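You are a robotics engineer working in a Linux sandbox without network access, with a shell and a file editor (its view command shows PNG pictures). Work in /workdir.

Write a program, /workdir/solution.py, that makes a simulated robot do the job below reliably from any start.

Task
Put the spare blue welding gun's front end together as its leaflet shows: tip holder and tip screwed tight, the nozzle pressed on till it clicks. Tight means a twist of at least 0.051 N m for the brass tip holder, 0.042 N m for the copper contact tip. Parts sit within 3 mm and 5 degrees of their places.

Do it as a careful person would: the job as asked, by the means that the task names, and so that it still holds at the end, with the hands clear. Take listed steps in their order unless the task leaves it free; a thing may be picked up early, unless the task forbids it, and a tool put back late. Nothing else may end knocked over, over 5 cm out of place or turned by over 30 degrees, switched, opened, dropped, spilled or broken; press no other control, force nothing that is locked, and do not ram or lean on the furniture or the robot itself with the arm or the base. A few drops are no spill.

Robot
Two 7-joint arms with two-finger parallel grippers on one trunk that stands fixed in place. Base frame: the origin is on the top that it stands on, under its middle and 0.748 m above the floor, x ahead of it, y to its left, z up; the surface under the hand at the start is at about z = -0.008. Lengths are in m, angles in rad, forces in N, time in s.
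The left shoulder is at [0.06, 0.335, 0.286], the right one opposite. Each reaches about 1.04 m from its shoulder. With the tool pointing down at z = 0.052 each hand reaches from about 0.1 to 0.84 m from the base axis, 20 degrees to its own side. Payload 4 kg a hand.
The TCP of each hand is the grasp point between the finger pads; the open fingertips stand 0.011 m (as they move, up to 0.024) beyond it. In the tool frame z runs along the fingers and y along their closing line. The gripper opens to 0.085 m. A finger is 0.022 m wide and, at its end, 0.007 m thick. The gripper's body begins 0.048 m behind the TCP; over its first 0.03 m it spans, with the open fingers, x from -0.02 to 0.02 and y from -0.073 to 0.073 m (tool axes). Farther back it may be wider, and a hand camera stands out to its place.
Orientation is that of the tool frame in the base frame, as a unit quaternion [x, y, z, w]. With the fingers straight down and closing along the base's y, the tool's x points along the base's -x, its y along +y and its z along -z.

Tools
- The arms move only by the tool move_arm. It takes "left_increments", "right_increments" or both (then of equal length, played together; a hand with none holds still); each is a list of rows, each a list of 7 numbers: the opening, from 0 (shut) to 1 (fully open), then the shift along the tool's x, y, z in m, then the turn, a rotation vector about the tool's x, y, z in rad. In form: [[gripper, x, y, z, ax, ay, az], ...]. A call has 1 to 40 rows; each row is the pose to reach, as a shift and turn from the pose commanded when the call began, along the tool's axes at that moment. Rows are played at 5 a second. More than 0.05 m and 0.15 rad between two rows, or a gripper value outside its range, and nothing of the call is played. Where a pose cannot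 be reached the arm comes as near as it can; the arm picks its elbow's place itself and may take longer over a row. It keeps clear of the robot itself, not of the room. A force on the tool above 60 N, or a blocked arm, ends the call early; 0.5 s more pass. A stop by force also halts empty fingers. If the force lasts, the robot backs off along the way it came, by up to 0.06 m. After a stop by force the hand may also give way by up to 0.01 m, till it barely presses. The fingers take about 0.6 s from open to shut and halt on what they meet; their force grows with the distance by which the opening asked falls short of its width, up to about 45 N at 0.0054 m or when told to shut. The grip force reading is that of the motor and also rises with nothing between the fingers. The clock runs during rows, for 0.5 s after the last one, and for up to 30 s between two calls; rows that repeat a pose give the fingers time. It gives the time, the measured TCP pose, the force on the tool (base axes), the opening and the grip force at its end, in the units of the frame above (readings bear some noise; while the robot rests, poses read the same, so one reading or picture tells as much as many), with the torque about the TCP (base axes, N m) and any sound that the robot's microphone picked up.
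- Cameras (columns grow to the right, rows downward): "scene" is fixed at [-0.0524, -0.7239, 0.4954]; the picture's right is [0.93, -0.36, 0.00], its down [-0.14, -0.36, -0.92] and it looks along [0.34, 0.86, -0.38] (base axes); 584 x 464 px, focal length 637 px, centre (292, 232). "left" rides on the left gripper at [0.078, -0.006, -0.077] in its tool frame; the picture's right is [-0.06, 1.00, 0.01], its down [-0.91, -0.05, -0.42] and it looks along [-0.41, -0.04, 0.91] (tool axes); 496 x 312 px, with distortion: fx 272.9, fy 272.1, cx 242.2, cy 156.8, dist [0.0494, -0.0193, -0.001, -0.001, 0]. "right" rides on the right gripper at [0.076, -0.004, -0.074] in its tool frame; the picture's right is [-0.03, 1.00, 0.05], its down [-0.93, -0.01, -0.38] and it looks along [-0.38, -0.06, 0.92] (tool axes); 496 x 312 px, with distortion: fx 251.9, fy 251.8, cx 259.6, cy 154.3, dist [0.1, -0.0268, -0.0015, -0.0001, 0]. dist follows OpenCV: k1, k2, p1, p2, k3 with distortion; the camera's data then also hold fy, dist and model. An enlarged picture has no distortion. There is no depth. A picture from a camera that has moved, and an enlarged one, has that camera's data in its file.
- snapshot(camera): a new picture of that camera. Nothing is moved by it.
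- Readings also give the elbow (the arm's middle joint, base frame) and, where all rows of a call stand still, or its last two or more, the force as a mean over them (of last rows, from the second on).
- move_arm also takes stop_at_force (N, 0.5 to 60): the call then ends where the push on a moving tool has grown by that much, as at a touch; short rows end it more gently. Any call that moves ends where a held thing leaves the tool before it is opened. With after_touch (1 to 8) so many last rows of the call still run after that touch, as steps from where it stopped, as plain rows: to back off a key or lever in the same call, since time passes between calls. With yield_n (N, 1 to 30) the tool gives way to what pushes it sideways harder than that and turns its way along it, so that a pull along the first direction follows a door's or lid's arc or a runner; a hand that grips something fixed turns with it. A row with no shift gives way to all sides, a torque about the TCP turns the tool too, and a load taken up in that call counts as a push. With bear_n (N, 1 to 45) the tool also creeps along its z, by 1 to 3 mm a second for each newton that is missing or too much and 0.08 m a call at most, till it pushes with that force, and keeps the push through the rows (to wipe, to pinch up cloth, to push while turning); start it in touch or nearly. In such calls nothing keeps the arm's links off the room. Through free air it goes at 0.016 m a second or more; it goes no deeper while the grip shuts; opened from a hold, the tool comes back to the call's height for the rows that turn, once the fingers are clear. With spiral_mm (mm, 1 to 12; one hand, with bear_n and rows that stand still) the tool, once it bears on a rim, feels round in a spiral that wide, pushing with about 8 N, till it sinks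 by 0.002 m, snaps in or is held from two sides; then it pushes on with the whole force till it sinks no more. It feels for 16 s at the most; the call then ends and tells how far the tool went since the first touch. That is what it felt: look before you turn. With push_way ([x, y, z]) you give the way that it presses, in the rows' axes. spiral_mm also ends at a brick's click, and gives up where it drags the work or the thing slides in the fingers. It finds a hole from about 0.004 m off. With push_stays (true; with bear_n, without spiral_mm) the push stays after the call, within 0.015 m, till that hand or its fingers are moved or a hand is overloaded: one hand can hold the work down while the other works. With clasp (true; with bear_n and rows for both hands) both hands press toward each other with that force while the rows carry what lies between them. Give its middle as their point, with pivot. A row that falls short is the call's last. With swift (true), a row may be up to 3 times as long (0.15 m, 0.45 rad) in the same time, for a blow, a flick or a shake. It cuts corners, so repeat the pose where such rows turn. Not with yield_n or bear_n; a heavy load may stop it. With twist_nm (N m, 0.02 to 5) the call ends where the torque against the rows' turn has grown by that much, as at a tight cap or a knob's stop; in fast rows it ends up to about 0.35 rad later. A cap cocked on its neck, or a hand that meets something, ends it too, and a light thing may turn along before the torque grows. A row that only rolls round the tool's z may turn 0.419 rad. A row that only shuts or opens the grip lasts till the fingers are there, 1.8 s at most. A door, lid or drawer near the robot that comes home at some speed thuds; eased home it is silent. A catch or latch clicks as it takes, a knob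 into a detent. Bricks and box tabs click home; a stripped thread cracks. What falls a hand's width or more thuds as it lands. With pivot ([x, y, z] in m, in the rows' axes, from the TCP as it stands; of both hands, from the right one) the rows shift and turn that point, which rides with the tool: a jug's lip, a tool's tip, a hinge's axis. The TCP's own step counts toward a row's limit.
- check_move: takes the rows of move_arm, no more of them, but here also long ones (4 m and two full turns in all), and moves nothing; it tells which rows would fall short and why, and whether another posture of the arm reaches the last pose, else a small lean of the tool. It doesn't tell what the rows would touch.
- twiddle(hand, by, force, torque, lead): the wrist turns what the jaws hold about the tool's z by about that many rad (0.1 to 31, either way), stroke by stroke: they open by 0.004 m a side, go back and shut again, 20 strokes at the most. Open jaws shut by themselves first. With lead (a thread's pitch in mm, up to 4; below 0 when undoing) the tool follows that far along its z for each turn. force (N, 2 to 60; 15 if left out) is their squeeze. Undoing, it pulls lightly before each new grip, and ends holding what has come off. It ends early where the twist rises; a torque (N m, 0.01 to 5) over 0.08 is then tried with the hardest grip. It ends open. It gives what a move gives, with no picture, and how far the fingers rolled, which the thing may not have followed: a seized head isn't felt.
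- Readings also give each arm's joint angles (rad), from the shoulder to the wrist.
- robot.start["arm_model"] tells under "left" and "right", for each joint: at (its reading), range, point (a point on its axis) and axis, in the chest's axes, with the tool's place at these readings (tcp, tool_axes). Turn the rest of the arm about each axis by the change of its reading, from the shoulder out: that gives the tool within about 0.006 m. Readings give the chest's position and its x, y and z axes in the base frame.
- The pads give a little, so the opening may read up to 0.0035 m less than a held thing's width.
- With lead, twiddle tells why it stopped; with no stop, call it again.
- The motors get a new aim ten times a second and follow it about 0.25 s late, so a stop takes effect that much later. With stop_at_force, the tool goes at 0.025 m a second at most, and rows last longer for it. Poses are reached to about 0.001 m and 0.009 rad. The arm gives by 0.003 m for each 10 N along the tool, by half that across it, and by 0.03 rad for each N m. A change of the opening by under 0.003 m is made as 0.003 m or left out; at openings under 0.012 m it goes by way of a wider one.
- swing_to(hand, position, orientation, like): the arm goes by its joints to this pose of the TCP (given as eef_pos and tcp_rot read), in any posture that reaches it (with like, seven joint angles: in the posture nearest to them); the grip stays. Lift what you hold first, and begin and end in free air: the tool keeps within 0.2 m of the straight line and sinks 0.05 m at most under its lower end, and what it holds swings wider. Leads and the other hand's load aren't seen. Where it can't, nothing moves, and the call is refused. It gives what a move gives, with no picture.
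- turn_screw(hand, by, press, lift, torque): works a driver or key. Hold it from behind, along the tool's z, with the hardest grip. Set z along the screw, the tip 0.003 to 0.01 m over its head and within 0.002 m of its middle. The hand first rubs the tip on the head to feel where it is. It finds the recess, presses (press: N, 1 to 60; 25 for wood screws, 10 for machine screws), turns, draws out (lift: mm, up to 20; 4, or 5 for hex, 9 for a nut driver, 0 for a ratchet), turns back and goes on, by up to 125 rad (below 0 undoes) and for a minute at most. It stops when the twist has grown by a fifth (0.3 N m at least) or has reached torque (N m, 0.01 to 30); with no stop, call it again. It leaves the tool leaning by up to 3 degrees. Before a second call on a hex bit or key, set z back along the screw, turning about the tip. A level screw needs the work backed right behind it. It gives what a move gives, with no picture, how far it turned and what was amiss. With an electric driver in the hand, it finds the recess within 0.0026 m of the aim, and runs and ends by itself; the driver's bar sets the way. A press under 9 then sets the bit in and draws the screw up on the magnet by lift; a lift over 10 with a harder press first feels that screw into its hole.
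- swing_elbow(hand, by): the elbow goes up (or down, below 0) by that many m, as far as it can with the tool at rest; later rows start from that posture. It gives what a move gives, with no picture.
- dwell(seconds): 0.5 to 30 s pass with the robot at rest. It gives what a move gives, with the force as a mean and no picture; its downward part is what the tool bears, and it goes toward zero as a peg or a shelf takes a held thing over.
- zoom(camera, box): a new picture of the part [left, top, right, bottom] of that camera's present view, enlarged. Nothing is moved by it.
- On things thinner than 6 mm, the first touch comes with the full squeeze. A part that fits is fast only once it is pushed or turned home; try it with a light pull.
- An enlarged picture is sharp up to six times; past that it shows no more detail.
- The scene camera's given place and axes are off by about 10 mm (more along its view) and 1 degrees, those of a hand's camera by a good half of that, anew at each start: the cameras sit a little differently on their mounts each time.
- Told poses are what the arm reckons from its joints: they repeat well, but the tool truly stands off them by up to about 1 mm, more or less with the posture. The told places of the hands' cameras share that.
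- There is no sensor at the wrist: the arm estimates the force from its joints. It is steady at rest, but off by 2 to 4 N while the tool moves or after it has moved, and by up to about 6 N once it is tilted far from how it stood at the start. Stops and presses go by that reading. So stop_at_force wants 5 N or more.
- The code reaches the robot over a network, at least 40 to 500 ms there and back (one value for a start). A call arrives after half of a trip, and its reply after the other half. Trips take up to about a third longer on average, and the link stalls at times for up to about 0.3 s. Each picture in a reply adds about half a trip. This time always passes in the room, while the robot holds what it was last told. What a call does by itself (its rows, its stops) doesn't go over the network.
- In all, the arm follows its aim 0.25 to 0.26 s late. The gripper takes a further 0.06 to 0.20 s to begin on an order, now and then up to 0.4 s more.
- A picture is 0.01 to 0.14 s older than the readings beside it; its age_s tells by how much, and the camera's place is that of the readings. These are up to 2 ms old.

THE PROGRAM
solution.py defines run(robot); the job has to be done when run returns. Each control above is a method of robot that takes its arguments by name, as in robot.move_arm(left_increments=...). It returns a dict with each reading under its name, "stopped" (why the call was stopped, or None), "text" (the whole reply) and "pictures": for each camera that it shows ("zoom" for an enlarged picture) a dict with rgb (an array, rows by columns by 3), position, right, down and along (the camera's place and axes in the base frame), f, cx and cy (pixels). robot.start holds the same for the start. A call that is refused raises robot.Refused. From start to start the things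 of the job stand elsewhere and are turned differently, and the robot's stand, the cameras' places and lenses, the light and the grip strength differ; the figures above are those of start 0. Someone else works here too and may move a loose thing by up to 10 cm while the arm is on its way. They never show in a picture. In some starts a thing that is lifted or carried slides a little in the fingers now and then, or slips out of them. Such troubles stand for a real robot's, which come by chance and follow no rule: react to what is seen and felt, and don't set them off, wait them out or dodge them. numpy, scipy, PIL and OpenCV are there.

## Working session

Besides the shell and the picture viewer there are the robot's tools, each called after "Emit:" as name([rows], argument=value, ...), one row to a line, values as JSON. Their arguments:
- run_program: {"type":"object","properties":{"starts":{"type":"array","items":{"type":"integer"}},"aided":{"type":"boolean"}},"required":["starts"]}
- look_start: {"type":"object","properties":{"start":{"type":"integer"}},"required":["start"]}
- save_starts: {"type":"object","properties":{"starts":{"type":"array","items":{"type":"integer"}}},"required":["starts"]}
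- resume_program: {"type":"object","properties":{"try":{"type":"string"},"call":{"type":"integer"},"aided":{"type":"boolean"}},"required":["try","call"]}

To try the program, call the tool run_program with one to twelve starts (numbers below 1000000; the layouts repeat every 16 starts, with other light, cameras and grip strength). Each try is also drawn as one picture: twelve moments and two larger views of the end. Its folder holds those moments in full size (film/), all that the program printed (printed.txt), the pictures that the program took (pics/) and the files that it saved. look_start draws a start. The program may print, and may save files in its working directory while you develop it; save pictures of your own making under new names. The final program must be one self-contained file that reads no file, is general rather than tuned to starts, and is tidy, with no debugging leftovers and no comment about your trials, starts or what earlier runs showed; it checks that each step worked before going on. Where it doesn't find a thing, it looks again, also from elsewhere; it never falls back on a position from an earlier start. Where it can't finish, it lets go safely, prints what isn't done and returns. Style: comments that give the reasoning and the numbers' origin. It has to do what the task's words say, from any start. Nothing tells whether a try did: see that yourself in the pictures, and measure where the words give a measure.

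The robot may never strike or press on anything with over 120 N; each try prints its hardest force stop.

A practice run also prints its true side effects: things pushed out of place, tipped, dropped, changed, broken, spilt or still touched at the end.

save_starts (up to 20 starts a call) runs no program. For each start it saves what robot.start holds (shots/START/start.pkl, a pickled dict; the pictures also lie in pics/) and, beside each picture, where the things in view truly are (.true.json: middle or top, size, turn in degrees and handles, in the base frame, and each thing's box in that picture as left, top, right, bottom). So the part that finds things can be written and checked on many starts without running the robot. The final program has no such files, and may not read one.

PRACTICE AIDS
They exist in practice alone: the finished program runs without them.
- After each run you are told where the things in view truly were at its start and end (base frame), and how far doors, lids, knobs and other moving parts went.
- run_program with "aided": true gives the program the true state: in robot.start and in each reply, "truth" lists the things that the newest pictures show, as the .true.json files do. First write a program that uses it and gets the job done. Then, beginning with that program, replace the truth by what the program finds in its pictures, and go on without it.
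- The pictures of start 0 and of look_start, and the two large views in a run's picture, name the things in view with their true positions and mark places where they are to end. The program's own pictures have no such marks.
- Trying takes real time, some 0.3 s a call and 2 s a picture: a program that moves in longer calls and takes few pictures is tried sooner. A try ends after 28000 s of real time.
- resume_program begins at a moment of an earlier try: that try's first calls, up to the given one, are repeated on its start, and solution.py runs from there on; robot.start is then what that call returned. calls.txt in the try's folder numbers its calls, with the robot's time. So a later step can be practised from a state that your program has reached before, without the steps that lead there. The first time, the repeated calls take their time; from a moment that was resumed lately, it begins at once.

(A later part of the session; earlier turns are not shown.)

```bash
cd /workdir && cat src/p1_base.py src/p2_kit.py
```

```text
"""Assemble the front end of the spare welding gun."""
import re
from dataclasses import dataclass, replace
from functools import cached_property
from itertools import product

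import cv2
import numpy as np
from scipy import ndimage
from scipy.spatial import cKDTree
from scipy.spatial.transform import Rotation

MM = 1e-3
UP = np.array([0.0, 0.0, 1.0])


class Trouble(Exception):
    """A step did not work out; the text says what was seen or felt."""


class Lost(Trouble):
    """The part isn't where it was taken to be; place is where to look for it first."""

    def __init__(self, text, place):
        super().__init__(text)
        self.place = place


# ---------------------------------------------------------------- geometry

def unit(v):
    return v / np.maximum(np.linalg.norm(v, axis=-1, keepdims=True), 1e-12)


def turn(vector):
    return Rotation.from_rotvec(vector).as_matrix()


def turn_vector(matrix):
    return Rotation.from_matrix(matrix).as_rotvec()


def heading(angle):
    """Level unit vector(s) at this azimuth."""
    angle = np.asarray(angle, float)
    return np.stack([np.cos(angle), np.sin(angle), 0 * angle], -1)


def azimuth_of(v):
    return np.arctan2(v[1], v[0])


def angle_between(a, b):
    return np.arccos(np.clip(unit(a) @ unit(b), -1, 1))


def frame_round(axis):
    """Some right-handed frame whose z is the axis."""
    x = unit(np.cross([0, 1.0, 0] if abs(axis[2]) > 0.9 else UP, axis))
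    return np.c_[x, np.cross(axis, x), axis]


def axes_near(axis, reach, step):
    """The axis tilted by up to reach to all sides."""
    return turn(grid(span(reach, step), span(reach, step), [0]) @ frame_round(axis).T) @ axis


def tool_frame(azimuth, lean=0.0):
    """Fingers down, the camera's side toward azimuth; lean > 0 lifts that side."""
    return turn(UP * azimuth) @ turn([0, -lean, 0]) @ np.diag([1.0, -1.0, -1.0])


def grid(*ranges):
    """All combinations of the given values, one per row."""
    return np.stack(np.meshgrid(*ranges, indexing='ij'), -1).reshape(-1, len(ranges)).astype(float)


def span(reach, step):
    """Values from -reach to reach that include zero."""
    count = int(round(reach / step))
    return np.arange(-count, count + 1) * step


def sample(image, uv):
    """Bilinear look-up at any array of pixel places; zero outside the image."""
    flat = np.nan_to_num(np.asarray(uv, np.float32).reshape(-1, 2), nan=-9.0)
    rows = np.vstack([flat, np.zeros((-len(flat) % 1024 or 1024, 2), np.float32)])
    values = cv2.remap(image, rows.reshape(-1, 1024, 2), None, cv2.INTER_LINEAR)
    return values.reshape(-1, *image.shape[2:])[:len(flat)].reshape(*np.shape(uv)[:-1], *image.shape[2:])


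@dataclass(frozen=True)
class Pose:
    """Where a turned part is: the middle of its lower end, and its axis from there."""
    foot: np.ndarray
    axis: np.ndarray

    def at(self, height):
        return self.foot + self.axis * height

    def seen_from(self, position, rotation):
        return Pose((self.foot - position) @ rotation, self.axis @ rotation)

    def carried_by(self, position, rotation):
        return Pose(position + rotation @ self.foot, rotation @ self.axis)


class Solid:
    """A turned body, given by (radius, height) corners of its outside and of its bore."""

    def __init__(self, outer, bore=(), scale=MM):
        self.outer = np.array(outer, float) * scale
        self.bore = np.array(bore, float).reshape(-1, 2) * scale
        self.radius = self.outer[:, 0].max()
        self.height = self.outer[-1, 1]

    def scaled(self, factor):
        return Solid(self.outer, self.bore, factor)

    def radius_at(self, height):
        return np.interp(height, self.outer[:, 1], self.outer[:, 0], left=0, right=0)

    def _hides(self, points, eye):
        steps = np.r_[np.arange(0.3, 4, 0.3), np.arange(4, 60, 1.5)] * MM
        ray = points[:, None] + steps[None, :, None] * unit(eye - points)[:, None]
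        r, z, skin = np.hypot(ray[..., 0], ray[..., 1]), ray[..., 2], 0.03 * MM
        inside = (r < self.radius_at(z) - skin) & (z > self.outer[0, 1] + skin) & (z < self.height - skin)
        if len(self.bore):
            inside &= r > np.interp(z, self.bore[:, 1], self.bore[:, 0], left=0, right=0) + skin
        return inside.any(1)

    def outline(self, eye, step=0.6 * MM):
        """Points and tangents of the rims and flanks that an eye sees, all in the body's frame."""
        points, tangents = [], []
        for r, z in np.vstack([self.outer, self.bore]):
            out = heading(np.linspace(0, 2 * np.pi, int(2 * np.pi * r / step) + 1, endpoint=False))
            points.append(out * r + UP * z)
            tangents.append(np.cross(UP, out))
        for (r0, z0), (r1, z1) in zip(self.outer, self.outer[1:]):
            slope = (r1 - r0) / max(z1 - z0, 1e-9)
            graze = (r0 + slope * (eye[2] - z0)) / max(np.hypot(*eye[:2]), 1e-9)
            if z1 - z0 > 1.6 * MM and abs(graze) < 1:
                rise = np.arange(step / 2, z1 - z0, step)[:, None]
                for out in heading(azimuth_of(eye) + np.array([-1, 1]) * np.arccos(graze)):
                    points.append(out * (r0 + slope * rise) + UP * (z0 + rise))
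                    tangents.append(np.tile(out * slope + UP, (len(rise), 1)))
        points, tangents = np.vstack(points), np.vstack(tangents)
        shown = ~self._hides(points, eye)
        return points[shown], tangents[shown]

    def placed_outline(self, pose, eye):
        frame = frame_round(pose.axis)
        points, tangents = self.outline((eye - pose.foot) @ frame)
        return pose.foot + points @ frame.T, tangents @ frame.T

    def wall(self, pose):
        """Points in the middle of the wall: from any side, the picture shows the body's colour there."""
        heights = np.linspace(0.25, 0.95, 5) * self.height
        inner = np.interp(heights, self.bore[:, 1], self.bore[:, 0]) if len(self.bore) else 0
        radii = (self.radius_at(heights) + inner) / 2
        points = radii[:, None, None] * heading(np.arange(12) * np.pi / 6) + heights[:, None, None] * UP
        return pose.foot + points.reshape(-1, 3) @ frame_round(pose.axis).T

    def middle_height(self, rise):
        """How high its middle is when it rests on a floor and its axis has this upward part."""
        return (self.outer[:, 0] * np.sqrt(max(1 - rise ** 2, 0)) - (self.outer[:, 1] - self.height / 2) * rise).max()

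    @cached_property
    def templates(self):
        """Outline points and tangents for eyes over +x, every 5 degrees from the axis.

        Each has 64 points, spread evenly as that eye sees them and sorted round the middle.
        """
        table = []
        for angle in np.radians(np.arange(2.5, 180, 5)):
            middle, facing = UP * self.height / 2, turn([0, angle, 0])
            points, tangents = self.outline(middle + 0.3 * facing[:, 2])
            flat = (points - middle) @ facing[:, :2]
            gaps = np.where(np.linalg.norm(tangents @ facing[:, :2], axis=1) > 0.3, np.inf, 0)
            picked = []
            for _ in range(64):
                picked.append(gaps.argmax())
                gaps = np.minimum(gaps, np.linalg.norm(flat - flat[picked[-1]], axis=1))
            picked.sort(key=lambda index: azimuth_of(flat[index]))
            table.append((points[picked], tangents[picked]))
        return np.array(table, np.float32)


# ---------------------------------------------------------------- pictures

class View:
    """An undistorted picture with its camera's pose."""

    def __init__(self, picture, position, rotation, grey):
        self.rgb, self.grey = picture['rgb'], grey
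        self.f, self.centre = picture['f'], np.array([picture['cx'], picture['cy']]) - 0.5
        self.size = np.array(self.rgb.shape[1::-1])
        self.position, self.rotation = position, rotation
        self._fields = {}

    @cached_property
    def tints(self):
        """Lightness, redness and yellowness: logarithms, against the grey of the finger pads."""
        logs = np.log(cv2.GaussianBlur(self.rgb.astype(np.float32), (0, 0), 1.0) / self.grey + 0.08)
        return (logs @ np.array([[1 / 3, 1 / 3, 1 / 3], [1, -1, 0], [0, 1, -1]]).T).astype(np.float32)

    @cached_property
    def slopes(self):
        """Gradients of brightness and two colour differences, in units of the picture's grain."""
        mix = np.array([[1 / 3, 1 / 3, 1 / 3], [1, -1, 0], [0.5, 0.5, -1]], np.float32)
        image = cv2.GaussianBlur(self.rgb.astype(np.float32) @ mix.T, (0, 0), 1.0)
        gx, gy = cv2.Sobel(image, -1, 1, 0) / 8, cv2.Sobel(image, -1, 0, 1) / 8
        fine = gx - cv2.GaussianBlur(gx, (0, 0), 3.0)
        grain = np.maximum(1.48 * np.median(np.abs(fine), axis=(0, 1)), [0.35, 0.2, 0.2]).astype(np.float32)
        return gx / grain, gy / grain

    def edge_field(self, blur):
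        """Edge direction as a doubled angle; its length nears 1 on any edge well over the grain."""
        blur = max(0.5, round(2 * blur) / 2)
        if blur not in self._fields:
            gx, gy = self.slopes
            xx, yy, xy = (cv2.GaussianBlur((a * b).sum(2), (0, 0), 0.6) for a, b in ((gx, gx), (gy, gy), (gx, gy)))
            # Dividing by the strongest edge nearby keeps the ridge of a glaring edge as thin as any other.
            level = cv2.dilate(xx + yy, np.ones((5, 5), np.uint8)) + 30
            field = cv2.GaussianBlur(np.dstack([xx - yy, 2 * xy]) / level[..., None], (0, 0), blur)
            self._fields[blur] = field * np.float32(np.hypot(1.1, blur) / 1.1)
        return self._fields[blur]

    def project(self, points):
        seen = (points - self.position) @ self.rotation
        return self.centre + self.f * seen[..., :2] / np.maximum(seen[..., 2:], 1e-3)

    def shows(self, points, margin=0.0):
        uv = self.project(points)
        return ((uv > margin) & (uv < self.size - 1 - margin)).all(-1)

    def rays(self, uv):
        uv = np.asarray(uv, float)
        return np.concatenate([(uv - self.centre) / self.f, np.ones_like(uv[..., :1])], -1) @ self.rotation.T

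    def on_level(self, uv, z):
        """Where the rays of these pixels meet the level plane at z."""
        rays = self.rays(uv)
        return self.position + rays * ((z - self.position[2]) / np.minimum(rays[..., 2], -1e-3))[..., None]

    def pixels_per_metre(self, point):
        return self.f / max((point - self.position) @ self.rotation[:, 2], 0.02)

    def normals(self, points, tangents):
        along = unit(self.project(points + 1e-4 * tangents) - self.project(points))
        return np.stack([-along[..., 1], along[..., 0]], -1)

    def agreement(self, uv, normals, blur):
        """For each pixel place: about 1 on an edge with that normal, 0 on none, -1 on one across it."""
        field = sample(self.edge_field(blur), uv)
        nx, ny = normals[..., 0], normals[..., 1]
        return np.clip(field[..., 0] * (nx * nx - ny * ny) + field[..., 1] * 2 * nx * ny, -1, 1)

    def nearest_edges(self, uv, normals, reach):
        """Distance along each normal to the likeliest edge within about reach pixels, and its weight."""
        steps = np.arange(-np.ceil(reach) - 1, np.ceil(reach) + 1.1, 0.5)
        places = uv[:, None] + steps[None, :, None] * normals[:, None]
        gx, gy = (sample(slope, places) for slope in self.slopes)
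        nx, ny = normals[:, None, :1], normals[:, None, 1:]
        across = np.linalg.norm(gx * nx + gy * ny, axis=2)
        along = np.linalg.norm(gy * nx - gx * ny, axis=2)
        middle = across[:, 2:-2]
        peak = (middle >= across[:, 1:-3]) & (middle > across[:, 3:-1])
        peak &= (middle > 4) & (middle > 1.5 * along[:, 2:-2])
        merit = peak * np.sqrt(middle) * np.exp(-(steps[2:-2] / reach) ** 2)
        row, best = np.arange(len(uv)), merit.argmax(1) + 2
        before, top, after = (across[row, best + k] for k in (-2, 0, 2))
        offset = steps[best] + np.clip(0.5 * (after - before) / np.maximum(2 * top - before - after, 1e-6), -0.5, 0.5)
        return offset, peak.any(1) * np.minimum(top / 15, 1)


def in_all(views, points, margin):
    return np.all([view.shows(points, margin) for view in views], 0)


def outline_scores(solid, view, feet, axes, slack):
    """How well the picture's edges follow the solid at many poses at once (0 to 1); slack is in m."""
    axes = np.broadcast_to(axes, feet.shape)
    toward = unit(view.position - feet - axes * solid.height / 2)
    side = unit(np.cross(axes, toward))
    frames = (np.stack([np.cross(side, axes), side, axes], 1) @ view.rotation).astype(np.float32)
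    origins = ((feet - view.position) @ view.rotation).astype(np.float32)
    bins = np.minimum(np.degrees(np.arccos(np.clip((toward * axes).sum(1), -1, 1))) // 5, 35).astype(int)
    blur = slack * view.pixels_per_metre(feet.mean(0))
    scores = []
    for k in range(0, len(feet), 2000):
        batch = slice(k, k + 2000)
        points = solid.templates[bins[batch], 0] @ frames[batch] + origins[batch, None]
        tangents = solid.templates[bins[batch], 1] @ frames[batch]
        flat = points[..., :2] / np.maximum(points[..., 2:], 1e-3)
        along = unit(tangents[..., :2] - flat * tangents[..., 2:])
        normals = np.stack([-along[..., 1], along[..., 0]], -1)
        sectors = view.agreement(view.centre + view.f * flat, normals, blur).reshape(-1, 8, 8).mean(2)
        # A thing that is there has edges all round; a chance fit has them on one or two sides.
        scores.append(sectors.mean(1) - 0.5 * sectors.std(1))
    return np.concatenate(scores)


def best_pose(solid, views, middles, axes, slack):
    """Of all these middles with all these axes, the pose whose outline fits the views best, and its score."""
    axes, middles = np.repeat(axes, len(middles), 0), np.tile(middles, (len(axes), 1))
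    feet = middles - axes * solid.height / 2
    scores = np.mean([outline_scores(solid, view, feet, axes, slack) for view in views], 0)
    best = scores.argmax()
    return Pose(feet[best], axes[best]), float(scores[best])


def peaks(places, scores, apart, count):
    """Indices of the highest scores whose places lie that far apart."""
    scores, picked = np.array(scores, float), []
    while len(picked) < count and len(scores) and scores.max() > -np.inf:
        picked.append(scores.argmax())
        scores[np.linalg.norm((places - places[picked[-1]])[:, :2], axis=1) < apart] = -np.inf
    return picked


def fit_edges(outline_of, views, spread, reaches):
    """Robust least squares of a model's outline on the pictures' edges.

    outline_of(x, view) gives the outline's points and tangents for parameters x, and a function that
    moves these points by a small change of x. x starts at zero and is held there as loosely as spread
    says. reaches (m) are the search widths of the rounds. Gives x and the share of the outline that
    lies on edges.
    """
    spread = np.array(spread, float)
    x = np.zeros(len(spread))
    for reach in reaches:
        stiffness, pull, supports = np.eye(len(x)), -x / spread, []
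        for view in views:
            points, tangents, moved = outline_of(x, view)
            uv, normals = view.project(points), view.normals(points, tangents)
            pixels = max(reach * view.pixels_per_metre(points.mean(0)), 1.5)
            offset, weight = view.nearest_edges(uv, normals, pixels)
            shown = max(view.shows(points, 2).sum(), len(points) / 5)
            supports.append(np.sum((weight > 0) & (np.abs(offset) < 0.6 * pixels)) / shown)
            # Neighbouring points err alike, so ten of them count as one measurement good to a pixel.
            weight = 0.1 * weight / (1 + (3 * offset / pixels) ** 2) * 10 / pixels
            rates = np.array([((view.project(moved(step)) - uv) * normals).sum(1) * 1e3
                              for step in np.diag(spread) * 1e-3])
            stiffness += (rates * weight) @ rates.T
            pull += (rates * weight) @ offset
        x = x + np.linalg.solve(stiffness, pull) * spread
    return x, float(np.mean(supports))


FINE = np.array([1.0, 0.7, 0.5, 0.35, 0.25, 0.2, 0.2]) * MM


def fit_solid(solid, views, pose, shift=(3 * MM,) * 3, tilt=1e-6, size=1e-6, above=-1.0):
    """Refine a pose on the edges. Gives the pose, the size factor and the share of outline found.

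    shift, tilt and size say how free each is. Only the outline above that height on the solid counts.
    """
    sideways = frame_round(pose.axis)[:, :2]

    def pose_of(x):
        axis = turn(sideways @ x[3:5]) @ pose.axis
        return Pose(pose.at(solid.height / 2) + x[:3] - axis * solid.height / 2 * (1 + x[5]), axis)

    def outline_of(x, view):
        points, tangents = solid.scaled(1 + x[5]).placed_outline(pose_of(x), view.position)
        counted = (points - pose_of(x).foot) @ pose.axis > above
        points, tangents = points[counted], tangents[counted]
        arms = points - pose.at(solid.height / 2) - x[:3]
        return points, tangents, lambda d: points + d[:3] + np.cross(sideways @ d[3:5], arms) + d[5] * arms

    x, support = fit_edges(outline_of, views, [*shift, tilt, tilt, size], FINE)
    return pose_of(x), 1 + x[5], support


# ---------------------------------------------------------------- the kit
# Profiles are in mm, measured in enlarged pictures. The whole kit comes a few percent larger or
# smaller; that one factor is measured on the gun's neck. Heights on the gun count from its flange.

NECK = Solid([(12.43, -4), (12.43, 0), (5.92, 0), (5.92, 38.8), (4.7, 40.3), (3.93, 40.3), (3.93, 47.4), (3, 49)])
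FLANGE_HEIGHT = 115.4 * MM
BOARD_SIDE, BOARD_HEIGHT, PLATE_HEIGHT = 150 * MM, 14 * MM, 5 * MM


def ring(outer, bore, height):
    return Solid([(outer - 0.4, 0), (outer, 0.4), (outer, height - 0.4), (outer - 0.4, height)],
                 [(bore + 0.8, 0), (bore, 0.8), (bore, height - 0.8), (bore + 0.8, height)])


@dataclass(frozen=True, eq=False)
class Part:
    name: str
    solid: Solid
    colour: tuple          # ranges of its lightness (against the bench), redness and yellowness; see View.tints
    seat: float            # height of its foot on the gun when it is home
    flank: tuple           # the straight stretch of its side that the pads may hold
    keep: float = -9.0     # the pads stay above this height on it, clear of its collar and of the gun
    proud: float = 0.0     # how much higher than home it rests before it is screwed or pressed
    reversible: bool = False
    coiled: bool = False
    clicks: bool = False
    sunk: float = 0.0      # how deep it stands in the board
    pitch: float = 0.0     # of its thread, mm
    torque: float = 0.0    # to tighten it with, N m

    def scaled(self, factor):
        mm = factor * MM
        return replace(self, solid=self.solid.scaled(factor), seat=self.seat * mm, proud=self.proud * mm,
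                       flank=tuple(h * mm for h in self.flank), keep=self.keep * mm, sunk=self.sunk * mm)


# In the leaflet's order. The torques are twice the least that counts as tight, as the arm only
# estimates them; the holder gets the higher one, so that tightening the tip doesn't move it.
KIT = (
    Part('heat shield', ring(13.5, 6.4, 14), ((-1.6, 0), (-0.06, 0.03), (-0.14, 0.03)),
         seat=0, flank=(0.5, 13.5), reversible=True),
    Part('insulator', ring(9.5, 6.4, 12), ((-1.4, 0), (0.6, 1.4), (-0.25, 0.45)),
         seat=14, flank=(0.5, 11.5), reversible=True),
    Part('spring', Solid([(8.7, 0), (8.7, 13)], [(6.8, 0), (6.8, 13)]), ((-1.1, 0.3), (-0.04, 0.12), (-0.1, 0.16)),
         seat=26, flank=(0.5, 12.5), reversible=True, coiled=True),
    Part('tip holder', Solid([(9.5, 0), (9.5, 3.5), (9, 4), (6.4, 4), (6.4, 27), (5.45, 28)],
                             [(5, 0), (4.2, 0.8), (3.3, 27.3), (3.95, 28)]), ((-1, 0.8), (0, 0.3), (0.42, 1.1)),
         seat=40.5, flank=(5, 26.5), keep=6.5, proud=5.2, pitch=1.25, torque=0.11),
    Part('diffuser', ring(9.5, 6.8, 20), ((0.15, 1.2), (-0.04, 0.05), (-0.07, 0.08)),
         seat=44.5, flank=(0.5, 19.5), reversible=True),
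    Part('contact tip', Solid([(2.2, 0), (3, 0.8), (3, 7), (5, 7), (5, 25.7), (2.8, 31)]),
         ((-1.5, 0.4), (0.42, 1.1), (0.42, 1.4)),
         seat=61.4, flank=(8, 25.5), keep=8, proud=3.7, sunk=7, pitch=1.0, torque=0.085),
    Part('nozzle', Solid([(12.5, 0), (12.5, 58.5), (9.25, 81)], [(10, 0), (10, 58), (7.25, 81)]),
         ((-1.4, 1.2), (-0.06, 0.3), (-0.12, 0.45)), seat=14, flank=(22, 58), keep=18, proud=14.6, clicks=True),
)


def stacked(base, part, height):
    """The outside of base with a part slipped over it, its foot at that height."""
    low, high = height + part.sunk, height + part.solid.height
    own = part.solid.outer[part.solid.outer[:, 1] >= part.sunk - 1e-6] + [0, height]
    corners = [base.outer[base.outer[:, 1] < low - 0.05 * MM], [[base.radius_at(low - 0.05 * MM), low]], own]
    if base.height > high + 0.5 * MM:
        corners += [[[base.radius_at(high + 0.05 * MM), high]], base.outer[base.outer[:, 1] > high + 0.05 * MM]]
        bore = base.bore
    else:
        bore = part.solid.bore[-2:] + [0, height]
    corners = np.vstack(corners)
    return Solid(corners[corners[:, 0] > 0], bore, 1.0)
```

```bash
cd /workdir && cat src/p3_hand.py src/p4_bench.py
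```

```text
# ---------------------------------------------------------------- the hands
FULL_OPENING = 85 * MM


def fingertip(width):
    """How far the fingertips stand beyond the TCP: they swing on 57 mm links, 24 mm out at the most."""
    return 24.2 * MM - 57.2 * MM + np.sqrt((57.2 * MM) ** 2 - (width / 2 - 5.75 * MM) ** 2)


def pad_outline(width):
    """The pads' straight edges that face the hand's camera, in the tool frame.

    The corners (mm from the inner face and from the fingertip) were measured in enlarged pictures:
    the grey flank's four sides, then the rubber's end and its far side.
    """
    flank = [(11.7, 1.53, -38.1), (11.44, 1.58, -3.8), (11.44, 6.64, -3.8), (11.7, 6.59, -38.1)]
    edges = [(flank[k - 1], flank[k], 24 if k % 2 else 12) for k in range(4)]
    edges += [((11.42, 0.02, -0.56), (-10.44, 0.02, -0.72), 16), ((-10.42, 0.02, -4), (-10.16, -0.03, -38.2), 24)]
    points = np.vstack([a + np.linspace(0.12, 0.88, n)[:, None] * np.subtract(b, a) for a, b, n in edges])
    points = points * MM + [0, width / 2, fingertip(width)]
    tangents = np.vstack([np.tile(unit(np.subtract(b, a)), (n, 1)) for a, b, n in edges])
    return np.vstack([points, points * [1, -1, 1]]), np.vstack([tangents, tangents * [1, -1, 1]])


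def told_camera(picture):
    left, _, right = np.linalg.svd(np.c_[picture['right'], picture['down'], picture['along']])
    return np.array(picture['position']), left @ right


class Link:
    """The robot, its latest readings, and the sounds that it has picked up."""

    def __init__(self, robot):
        self.robot, self.readings, self.sounds = robot, robot.start, ''

    def call(self, control, **arguments):
        try:
            self.readings = getattr(self.robot, control)(**arguments)
        except self.robot.Refused as refusal:
            raise Trouble(f'{control} was refused: {refusal}') from None
        self.sounds += str(self.readings.get('heard') or '')
        return self.readings


class Hand:
    """One arm with its gripper and camera."""

    def __init__(self, link, name):
        self.link, self.name = link, name
        start = link.robot.start
        model, chest = start['arm_model'][name], np.array(start['chest axes'])
        self.rest, self.limits = np.array(model['at']), np.array(model['range'])
        self.joint_points = start['chest position'] + np.array(model['point']) @ chest
        self.joint_axes = unit(np.array(model['axis']) @ chest)
        self.rest_pose = (start['chest position'] + np.array(model['tcp']) @ chest,
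                          (np.array(model['tool_axes']) @ chest).T)
        self.shoulder, self.denied = self.joint_points[1], []    # denied: poses that the arm failed to get to
        self.opening, self.aim, self.load, self.grey = self.width, self.pose, None, np.ones(3)
        self.lens = start['pictures'].get(name) or link.robot.snapshot(camera=name)['pictures'][name]
        position, rotation = self.pose
        eye, axes = told_camera(self.lens)
        self.told_mount = self.mount = ((eye - position) @ rotation, rotation.T @ axes)

    def reading(self, key):
        return np.array(self.link.readings[f'{self.name}_{key}'], float)

    @property
    def pose(self):
        return self.reading('eef_pos'), Rotation.from_quat(self.reading('tcp_rot')).as_matrix()

    @property
    def width(self):
        return float(self.reading('width'))

    # -- kinematics

    def forward(self, joints):
        """The TCP's pose at these joint angles, and each joint's point and axis."""
        rotation, shift, points, axes = np.eye(3), np.zeros(3), [], []
        turns = turn(self.joint_axes * (joints - self.rest)[:, None])
        for point, axis, joint_turn in zip(self.joint_points, self.joint_axes, turns):
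            points.append(rotation @ point + shift)
            axes.append(rotation @ axis)
            shift = shift + rotation @ (point - joint_turn @ point)
            rotation = rotation @ joint_turn
        return rotation @ self.rest_pose[0] + shift, rotation @ self.rest_pose[1], np.array(points), np.array(axes)

    def posture(self, position, rotation, margin=0.08):
        """Joint angles for a pose with the elbow straight up, or None where a joint nears its limit.

        Always taking this posture keeps the elbow off the bench, and makes the arm's own error,
        which changes with the posture, the same when it looks at a place and when it works there.
        """
        wrist = position - 0.31 * rotation[:, 2] - self.shoulder
        joints = np.array([azimuth_of(wrist) * self.joint_axes[0, 2], 0.4, 0, 1.7, 0, 1.0, 0])
        _, now, _, axes = self.forward(joints)
        joints[6] = np.arctan2(np.cross(now[:, 0], rotation[:, 0]) @ axes[6], now[:, 0] @ rotation[:, 0])
        for _ in range(30):
            place, now, points, axes = self.forward(joints)
            error = np.r_[position - place, 0.3 * turn_vector(rotation @ now.T)]
            if np.abs(error).max() < 0.2 * MM:
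                joints = (joints + np.pi) % (2 * np.pi) - np.pi
                inside = (joints > self.limits[:, 0] + margin) & (joints < self.limits[:, 1] - margin)
                return joints if inside.all() else None
            rates = np.r_[np.cross(axes, place - points).T, 0.3 * axes.T]
            rates[:, 2] = 0
            step = rates.T @ np.linalg.solve(rates @ rates.T + 1e-4 * np.eye(6), error)
            joints = joints + step / max(1, 2 * np.abs(step).max())
        return None

    def boxes(self, width, between=0.0):
        """The hand's bulk in the tool frame, one box a row: x and y limits, front z, and the room wished.

        From the fingertips back: pads, their backing, inner links, knuckles, outer links, palm, the
        gripper's base, the box opposite the camera, the camera and the wrist (mm, from pictures).
        Every box runs back to the wrist joint, so it also covers the way in along the fingers.
        between is the width that stays free between the pads as they close.
        """
        half, inner, (x, y, z) = width / 2 / MM, between / 2 / MM, self.mount[0] / MM
        fingers = [(-11, 11, *sorted((side * inner, side * (half + thick))), front, wish)
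                   for thick, front, wish in ((7, 24.2, 3), (13, 18, 4)) for side in (-1, 1)]
        even = [(20, half + 22, -6, 8), (14, half + 32, -14, 10), (20, half + 42, -27, 12), (21, 73, -42, 12),
                (40, 40, -96, 15)]
        odd = [(-54, 0, -35, 35, -78, 15), (0, x + 24, y - 20, y + 20, z + 3, 15), (-50, 80, -50, 50, -130, 20)]
        return np.array(fingers + [(-a, a, -b, b, front, wish) for a, b, front, wish in even] + odd) * MM

    # -- motion

    def rows_to(self, position, rotation, step, hold):
        here, axes = self.aim
        change = np.r_[(position - here) @ axes, turn_vector(axes.T @ rotation)]
        count = max(1, np.linalg.norm(change[:3]) / step, np.linalg.norm(change[3:]) / 0.13)
        count = min(int(np.ceil(count)), 40 - hold)
        grip = float(np.clip(self.opening / FULL_OPENING, 0, 1))
        return [[grip, *(change * min(k / count, 1)).tolist()] for k in range(1, count + hold + 1)]

    def move(self, position=None, rotation=None, opening=None, step=25 * MM, hold=1, **options):
        """Go in a straight line. Rows count from the commanded pose, so that is what is kept track of."""
        position = self.aim[0] if position is None else np.array(position, float)
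        rotation = self.aim[1] if rotation is None else rotation
        if opening is not None:
            self.opening = opening
        rows = self.rows_to(position, rotation, step, hold)
        reply = self.link.call('move_arm', **{f'{self.name}_increments': rows}, **options)
        strayed = np.linalg.norm(self.pose[0] - position) > 5 * MM
        self.aim = self.pose if reply['stopped'] or strayed or 'bear_n' in options else (position, rotation)
        self.check_load()
        return reply

    def swing(self, position, rotation):
        """Go by the joints, in stages short enough for the tool to keep near a straight line in each."""
        first, last = self.reading('joint angles'), self.posture(position, rotation, margin=0.0)
        stages = np.linspace(first, last, int(np.abs(last - first)[:6].max() / 0.9) + 2)[1:]
        for joints, (place, axes) in zip(stages, [*(self.forward(joints)[:2] for joints in stages[:-1]), (position, rotation)]):
            reply = self.link.call('swing_to', hand=self.name, position=place.tolist(), like=joints.tolist(),
                                   orientation=Rotation.from_matrix(axes).as_quat().tolist())
            self.aim = self.pose if reply['stopped'] else (place, axes)
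            self.check_load()
            if np.linalg.norm(self.pose[0] - place) > 10 * MM:
                raise Trouble('the arm was stopped on its way')

    def check_load(self):
        if self.load and self.width < self.opening + 1.2 * MM:
            self.load = None
            raise Lost('it slipped out of the fingers', self.pose[0])

    # -- camera

    def camera_at(self, position, rotation):
        return position + rotation @ self.mount[0], rotation @ self.mount[1]

    def stand_off(self, target, rotation, distance, row=-0.2):
        """The TCP position from which the camera sees target, a little off its axis, away from the fingers."""
        eye, axes = self.camera_at(np.zeros(3), rotation)
        return target - eye - distance * axes @ unit(np.array([0, row, 1.0]))

    def look(self, target, reach):
        """A picture that shows at least reach (m) all round target, as far as the lens allows."""
        eye, axes = self.camera_at(*self.pose)
        seen, size = (target - eye) @ axes, np.array(self.lens['rgb'].shape[1::-1], float)
        half = size / 2 * np.clip(2 * reach * self.lens['f'] / seen[2] / size[1], 1 / 6, 1)
        middle = np.array([self.lens['cx'], self.lens['cy']]) + self.lens['f'] * seen[:2] / seen[2]
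        middle = np.clip(middle, half, size - half)
        box = [*(middle - half).tolist(), *(middle + half).tolist()]
        picture = self.link.robot.zoom(camera=self.name, box=box)['pictures']['zoom']
        eye, axes = told_camera(picture)
        rotation = axes @ self.told_mount[1].T
        return View(picture, *self.camera_at(eye - rotation @ self.told_mount[0], rotation), self.grey)

    def calibrate(self):
        """Find the camera's true seat, and its colour cast, from its view of the grey finger pads.

        The told seat is off by a centimetre or two, but the parts have under a millimetre of play.
        Tells whether the pads' outline was found.
        """
        views = {}
        for width, reach in ((20 * MM, 30 * MM), (50 * MM, 34 * MM), (FULL_OPENING, 50 * MM)):
            self.move(opening=width, hold=5)
            views[self.look(self.pose[0] + self.pose[1] @ [0.005, 0, 0.005], reach)] = self.width
        mount, support = fit_mount(views, self.told_mount)
        if support > 0.7:
            view, width = next(iter(views.items()))
            self.mount = view.position, view.rotation = mount
            flanks = grid([11 * MM], np.array([-1, 1]) * (width / 2 + 4 * MM), np.arange(-8, 18) * MM)
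            self.grey = np.median(sample(view.rgb.astype(np.float32), view.project(flanks[view.shows(flanks)])), 0)
        return support > 0.7


def fit_mount(views, told):
    """The camera's pose in the tool frame that lays the pads' outline on these views (view: opening)."""
    eye, axes = told
    for shifts, blur in ((grid(span(30, 1.5), span(24, 1), span(48, 2)), 2.5),
                         (grid(span(5, 0.5), span(1, 0.25), span(10, 0.5)), 1.0)):
        eyes, total = eye + shifts * MM, 0
        for view, width in views.items():
            view.position, view.rotation = eye, axes
            points, tangents = (a[::4] for a in pad_outline(width))
            uv = view.project(points + (eye - eyes)[:, None])
            total = total + view.agreement(uv, view.normals(points, tangents), blur).mean(1)
        eye = eyes[total.argmax()]
    for view in views:
        view.position = eye

    def outline_of(x, view):
        points, tangents = (a @ turn(x[3:]).T for a in pad_outline(views[view]))
        return points + x[:3], tangents, lambda d: points + x[:3] + d[:3] + np.cross(d[3:], points)

    x, support = fit_edges(outline_of, views, [5 * MM] * 3 + [0.03] * 3, FINE)
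    return ((eye - x[:3]) @ turn(x[3:]), turn(x[3:]).T @ axes), support


# ---------------------------------------------------------------- the bench
GRAZE = 1 * MM    # floors count as this much lower, since a fingertip may well brush them


def balls(points, radius):
    """Obstacles are kept as rows of x, y, z and a radius."""
    return np.c_[points, np.broadcast_to(radius, len(points))]


def rod(start, end, radius):
    count = int(np.linalg.norm(np.subtract(end, start)) / (0.4 * radius)) + 2
    return balls(np.linspace(start, end, count), radius)


def skin(solid, pose):
    """Points all over a turned body, 3 mm apart or less."""
    heights = np.arange(solid.outer[0, 1], solid.height, 3 * MM)
    rims = np.vstack([solid.outer, solid.bore, np.c_[solid.radius_at(heights), heights]])
    points = rims[:, None, :1] * heading(np.arange(24) * np.pi / 12) + rims[:, None, 1:] * UP
    return pose.foot + points.reshape(-1, 3) @ frame_round(pose.axis).T


@dataclass(frozen=True)
class Slab:
    """A flat block on the bench: the middle of its top, its turn and its half sides."""
    top: np.ndarray
    azimuth: float
    half: np.ndarray

    def outside(self, points):
        """How far points lie beyond its sides, seen from above; below zero over it."""
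        return (np.abs((points - self.top) @ turn(UP * self.azimuth))[..., :2] - self.half).max(-1)

    def rim(self, count=100):
        corners = np.array([(1, 1, 0), (-1, 1, 0), (-1, -1, 0), (1, -1, 0), (1, 1, 0)]) * [*self.half, 0]
        corners = self.top + corners @ turn(UP * self.azimuth).T
        points = np.linspace(corners[:-1], corners[1:], count, endpoint=False)
        return points.reshape(-1, 3), np.tile(unit(np.diff(corners, axis=0)), (count, 1))

    def fitted(self, views):
        """The slab shifted onto the edges in these views, and the share of its rim that lies on edges."""
        def outline_of(x, view):
            points, tangents = Slab(self.top + x[:3], self.azimuth + x[3], self.half).rim()
            return points, tangents, lambda d: points + d[:3] + np.cross(UP * d[3], points - self.top)

        x, support = fit_edges(outline_of, views, [2 * MM, 2 * MM, 0.5 * MM, 0.01], np.array([2.5, 2, 1.5, 1.5]) * MM)
        return Slab(self.top + x[:3] * [1, 1, 0], self.azimuth + x[3], self.half), support

    def surface(self):
        inner = grid(span(self.half[0] - 5 * MM, 9 * MM), span(self.half[1] - 5 * MM, 9 * MM), [0])
        return np.vstack([self.rim()[0], self.top + inner @ turn(UP * self.azimuth).T])


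class Bench:
    """What has been seen: the gun, the board, the loose parts and whatever else stands about."""

    def __init__(self, neck, scale, handle):
        self.neck, self.scale = neck, scale
        self.level = neck.foot[2] - FLANGE_HEIGHT * scale
        self.stack = NECK.scaled(scale)
        self.loose = [part.scaled(scale) for part in KIT]
        self.places, self.board = {}, None
        self.mistaken = {part: [] for part in self.loose}    # places of things that only look like a part
        self.clutter, self.seen = np.zeros((0, 3)), np.zeros((0, 3))
        self.backward = unit((handle - neck.foot) * [1, 1, 0])
        # The search for the parts starts from the bench in front of the gun.
        self.middle = (neck.foot - 0.1 * self.backward) * [1, 1, 0] + UP * self.level

        def at(back, down):
            return neck.foot + (self.backward * back - UP * down) * scale * MM

        # Swan neck, handle and clamp (mm back from the flange and down), and the plate that they stand on.
        self.gun = np.vstack([rod(at(0, 8), at(2, 17), 8 * MM), rod(at(2, 17), at(12, 29), 8 * MM),
                              rod(at(12, 29), at(50, 48), 8 * MM), rod(at(60, 53), at(142, 92), 22 * MM)])
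        self.plate = Slab(at(67, 0) + UP * (PLATE_HEIGHT - FLANGE_HEIGHT) * scale, azimuth_of(self.backward),
                          np.array([88, 35]) * scale * MM)

    def floor_under(self, points, margin=0.0):
        """The height of whatever is there to stand on, with the slabs taken wider by margin."""
        floor = np.full(np.shape(points)[:-1], self.level)
        for slab in filter(None, (self.plate, self.board)):
            floor = np.where(slab.outside(points) < margin, slab.top[2], floor)
        return floor

    def taken(self, point):
        """Whether a known part stands or lies at this point."""
        return any(np.linalg.norm((pose.at(height) - point)[:2]) < part.solid.radius
                   for part, pose in self.places.items() for height in np.linspace(0.2, 0.8, 4) * part.solid.height)

    def take_in(self, views):
        """Replace what is known of the clutter wherever all these views reach."""
        if not views:
            return
        spots = grid(np.arange(-0.1, 1, 0.02), span(1, 0.02), [self.level])
        self.seen = np.unique(np.vstack([self.seen, spots[in_all(views, spots, 4)]]), axis=0)
        self.clutter = np.vstack([self.clutter[~in_all(views, self.clutter, 30)], edge_cloud(views, self.level)])

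    def strays(self):
        """The clutter's points that none of the known things accounts for."""
        # Heights scatter by 2 mm, and twice that on shadows and wood grain; the board's pegs are 4 mm high.
        floor = np.maximum(self.floor_under(self.clutter, 8 * MM), self.level + 2 * MM)
        points = self.clutter[self.clutter[:, 2] > floor + 3 * MM]
        known = [skin(self.stack, self.neck)] + [skin(part.solid, pose) for part, pose in self.places.items()]
        points = points[cKDTree(np.vstack(known) * [1, 1, 0.5]).query(points * [1, 1, 0.5])[0] > 7 * MM]
        gaps = np.linalg.norm(points[:, None] - self.gun[:, :3], axis=2) - self.gun[:, 3]
        return points[gaps.min(1, initial=1) > 6 * MM]

    def unseen(self):
        """Posts as tall as a leaflet, where the bench ahead of the robot hasn't been looked at."""
        posts = grid(np.arange(0.2, 0.85, 0.06), span(0.9, 0.06), [0])
        if not len(self.seen):
            return np.zeros((0, 4))
        gap = cKDTree(self.seen * [1, 1, 0]).query(posts)[0]
        posts = posts[(gap > 0.06) & (gap < 0.2)]
        return balls(np.vstack([posts + UP * (self.level + z) for z in (0.04, 0.11, 0.18, 0.25)]), 0.04)

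    def obstacles(self, without=None):
        """Everything in the way but one part; the stack on the neck is left out with without=NECK."""
        things = [skin(part.solid, pose) for part, pose in self.places.items() if part is not without]
        things += [slab.surface() - UP * GRAZE for slab in filter(None, (self.plate, self.board))]
        if without is not NECK:
            things.append(skin(self.stack, self.neck))
        # The cameras see less of the bench's width the higher up, so tall things count as wider.
        strays = self.strays()
        radius = 1 * MM + 0.12 * np.maximum(strays[:, 2] - self.level - 0.05, 0)
        return np.vstack([balls(np.vstack(things), 0.3 * MM), self.gun, balls(strays, radius), self.unseen()])


def bulk(hand, width, load=None):
    """The hand's boxes, and one more round the part that it holds."""
    if load is None:
        return hand.boxes(width)
    held = skin(load[0].solid, load[1])
    low, high = held.min(0), held.max(0)
    return np.vstack([hand.boxes(width), [low[0], high[0], low[1], high[1], high[2], 5 * MM]])


class Space:
    """Tells how much room a hand has among obstacles."""
    HAND_LENGTH = 0.37

    def __init__(self, obstacles, level):
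        self.points, self.radii, self.level = obstacles[:, :3].astype(np.float32), obstacles[:, 3], level

    def room(self, boxes, position, rotation, margin=0.0):
        """The tightest gap of any box less the margin, as a share of the room wished for that box."""
        x, y, z = rotation.T.astype(np.float32) @ (self.points - position.astype(np.float32)).T
        reach = self.radii + margin + 20 * MM
        near = (z < boxes[:, 4].max() + reach) & (np.abs(y) < 0.085 + reach) & (np.abs(x - 0.02) < 0.085 + reach)
        near &= z > -self.HAND_LENGTH - reach
        x, y, z = x[near], y[near], z[near]
        x0, x1, y0, y1, front, wish = boxes.T[..., None]
        beyond = np.maximum([np.maximum(x0 - x, x - x1), np.maximum(y0 - y, y - y1), z - front], 0)
        gaps = (np.sqrt((beyond ** 2).sum(0)) - self.radii[near]).min(1, initial=1, keepdims=True)
        a, b, c = rotation[2]
        lowest = np.minimum(a * x0, a * x1) + np.minimum(b * y0, b * y1) + np.minimum(c * front, -c * self.HAND_LENGTH)
        return float(((np.minimum(gaps, position[2] + lowest - self.level) - margin) / wish).min())

    def clears_forearm(self, hand, joints):
        elbow, _, wrist = hand.forward(joints)[2][3:6]
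        tall = self.points[:, 2] + self.radii > min(elbow[2], wrist[2]) - 0.07
        offsets, along = self.points[tall] - wrist, elbow - wrist
        offsets = offsets - np.clip(offsets @ along / (along @ along), 0, 1)[:, None] * along
        return bool((np.linalg.norm(offsets, axis=1) - self.radii[tall] > 0.06).all())


class Arms:
    """Both hands. One works at a time, while the other waits out at its side."""
    HIGH = 0.36    # TCP height that clears the leaflets, the tallest things here (under 0.29 m)

    def __init__(self, robot):
        self.link = Link(robot)
        self.hands = [Hand(self.link, 'left'), Hand(self.link, 'right')]
        self.bench, self.at_work = None, list(self.hands)

    def other(self, hand):
        return self.hands[hand is self.hands[0]]

    @staticmethod
    def waiting_pose(hand):
        side = np.sign(hand.shoulder[1])
        return hand.shoulder * [1, 1, 0] + 0.38 * heading(side * 1.1) + UP * 0.42, tool_frame(side * 1.1)

    def space(self, hand, without=None):
        """The bench with the robot itself: this arm's base, the waiting arm, and the post and its clamp."""
        own, other = hand.shoulder, self.other(hand).shoulder
        fixed = [rod(own * [1, 1, 0], own, 0.068), rod(other * [1, 1, 0], other + UP * 0.4, 0.068),
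                 rod([0, 0, 0], [0, 0, 0.05], 0.058), rod([0, 0, 0.08], [0.05, 0, 0.08], 0.036),
                 rod([0, 0, 0.1], [-0.1, 0, 0.7], 0.03)]
        return Space(np.vstack([self.bench.obstacles(without), *fixed]), self.bench.level - GRAZE)

    def withdraw(self, hand):
        self.travel(hand, *self.waiting_pose(hand), alone=False)
        self.at_work = [other for other in self.at_work if other is not hand]

    def travel(self, hand, position, rotation, opening=None, alone=True):
        """Up, across and down to a pose, no higher than the things in between call for."""
        if alone:
            if self.other(hand) in self.at_work:
                self.withdraw(self.other(hand))
            self.at_work = [hand]
        if opening is not None:
            hand.move(opening=opening, hold=3)
        hand.denied.append((position, rotation))
        try:
            up, over = self.route(hand, position, rotation)
            if np.linalg.norm(up - hand.aim[0]) > 2 * MM:
                hand.move(up, hold=0)
            hand.swing(over, rotation)
            if np.linalg.norm(position - over) > 0.1 * MM:
                hand.move(position)
        except Lost:
            hand.denied.pop()
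            raise
        if np.linalg.norm(hand.pose[0] - position) > 5 * MM:
            raise Trouble('the arm fell short of its goal')
        hand.denied.pop()

    def route(self, hand, position, rotation):
        ends = (hand.aim, (position, rotation))
        if hand.posture(position, rotation, 0.0) is None:
            raise Trouble('the place is out of reach')
        if self.bench is None:
            return ends[0][0], position
        space, boxes = self.space(hand), bulk(hand, max(hand.opening, hand.width), hand.load)
        options = []
        for height in np.arange(min(ends[0][0][2], position[2]), 0.45, 0.03):
            (up, first, leaving), (over, last, arriving) = (self.way_up(hand, space, boxes, *end, height) for end in ends)
            if first is None or last is None:
                continue
            across = 1.0
            for joints in np.linspace(first, last, int(np.abs(last - first).max() / 0.06) + 2):
                place, axes = hand.forward(joints)[:2]
                # Room to spare for a part that slides in the fingers, and more in mid swing.
                spare = 10 * MM + 0.12 * min(np.linalg.norm(place - up), np.linalg.norm(place - over), 0.2)
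                across = min(across, space.room(boxes, place, axes, spare))
            options.append((min(across, 0) + min(leaving, 0) + min(arriving, 0), height, up, over))
            if across > 0:
                break
        if not options:
            raise Trouble('the arm finds no way there')
        return max(options, key=lambda option: option[:2])[2:]

    @staticmethod
    def way_up(hand, space, boxes, position, rotation, height):
        """The roomier way from a pose to that height, straight up or back along the fingers."""
        rise, best = max(height - position[2], 0), (position, None, -np.inf)
        for top in (position - rotation[:, 2] * rise / max(-rotation[2, 2], 0.6), position + UP * rise):
            top[2] = position[2] + rise
            joints = hand.posture(top, rotation, 0.0)
            if joints is not None:
                room = min(space.room(boxes, place, rotation) for place in np.linspace(top, position, int(rise / 0.02) + 1))
                if min(room, 1) >= best[2]:
                    best = top, joints, min(room, 1)
        return best
```

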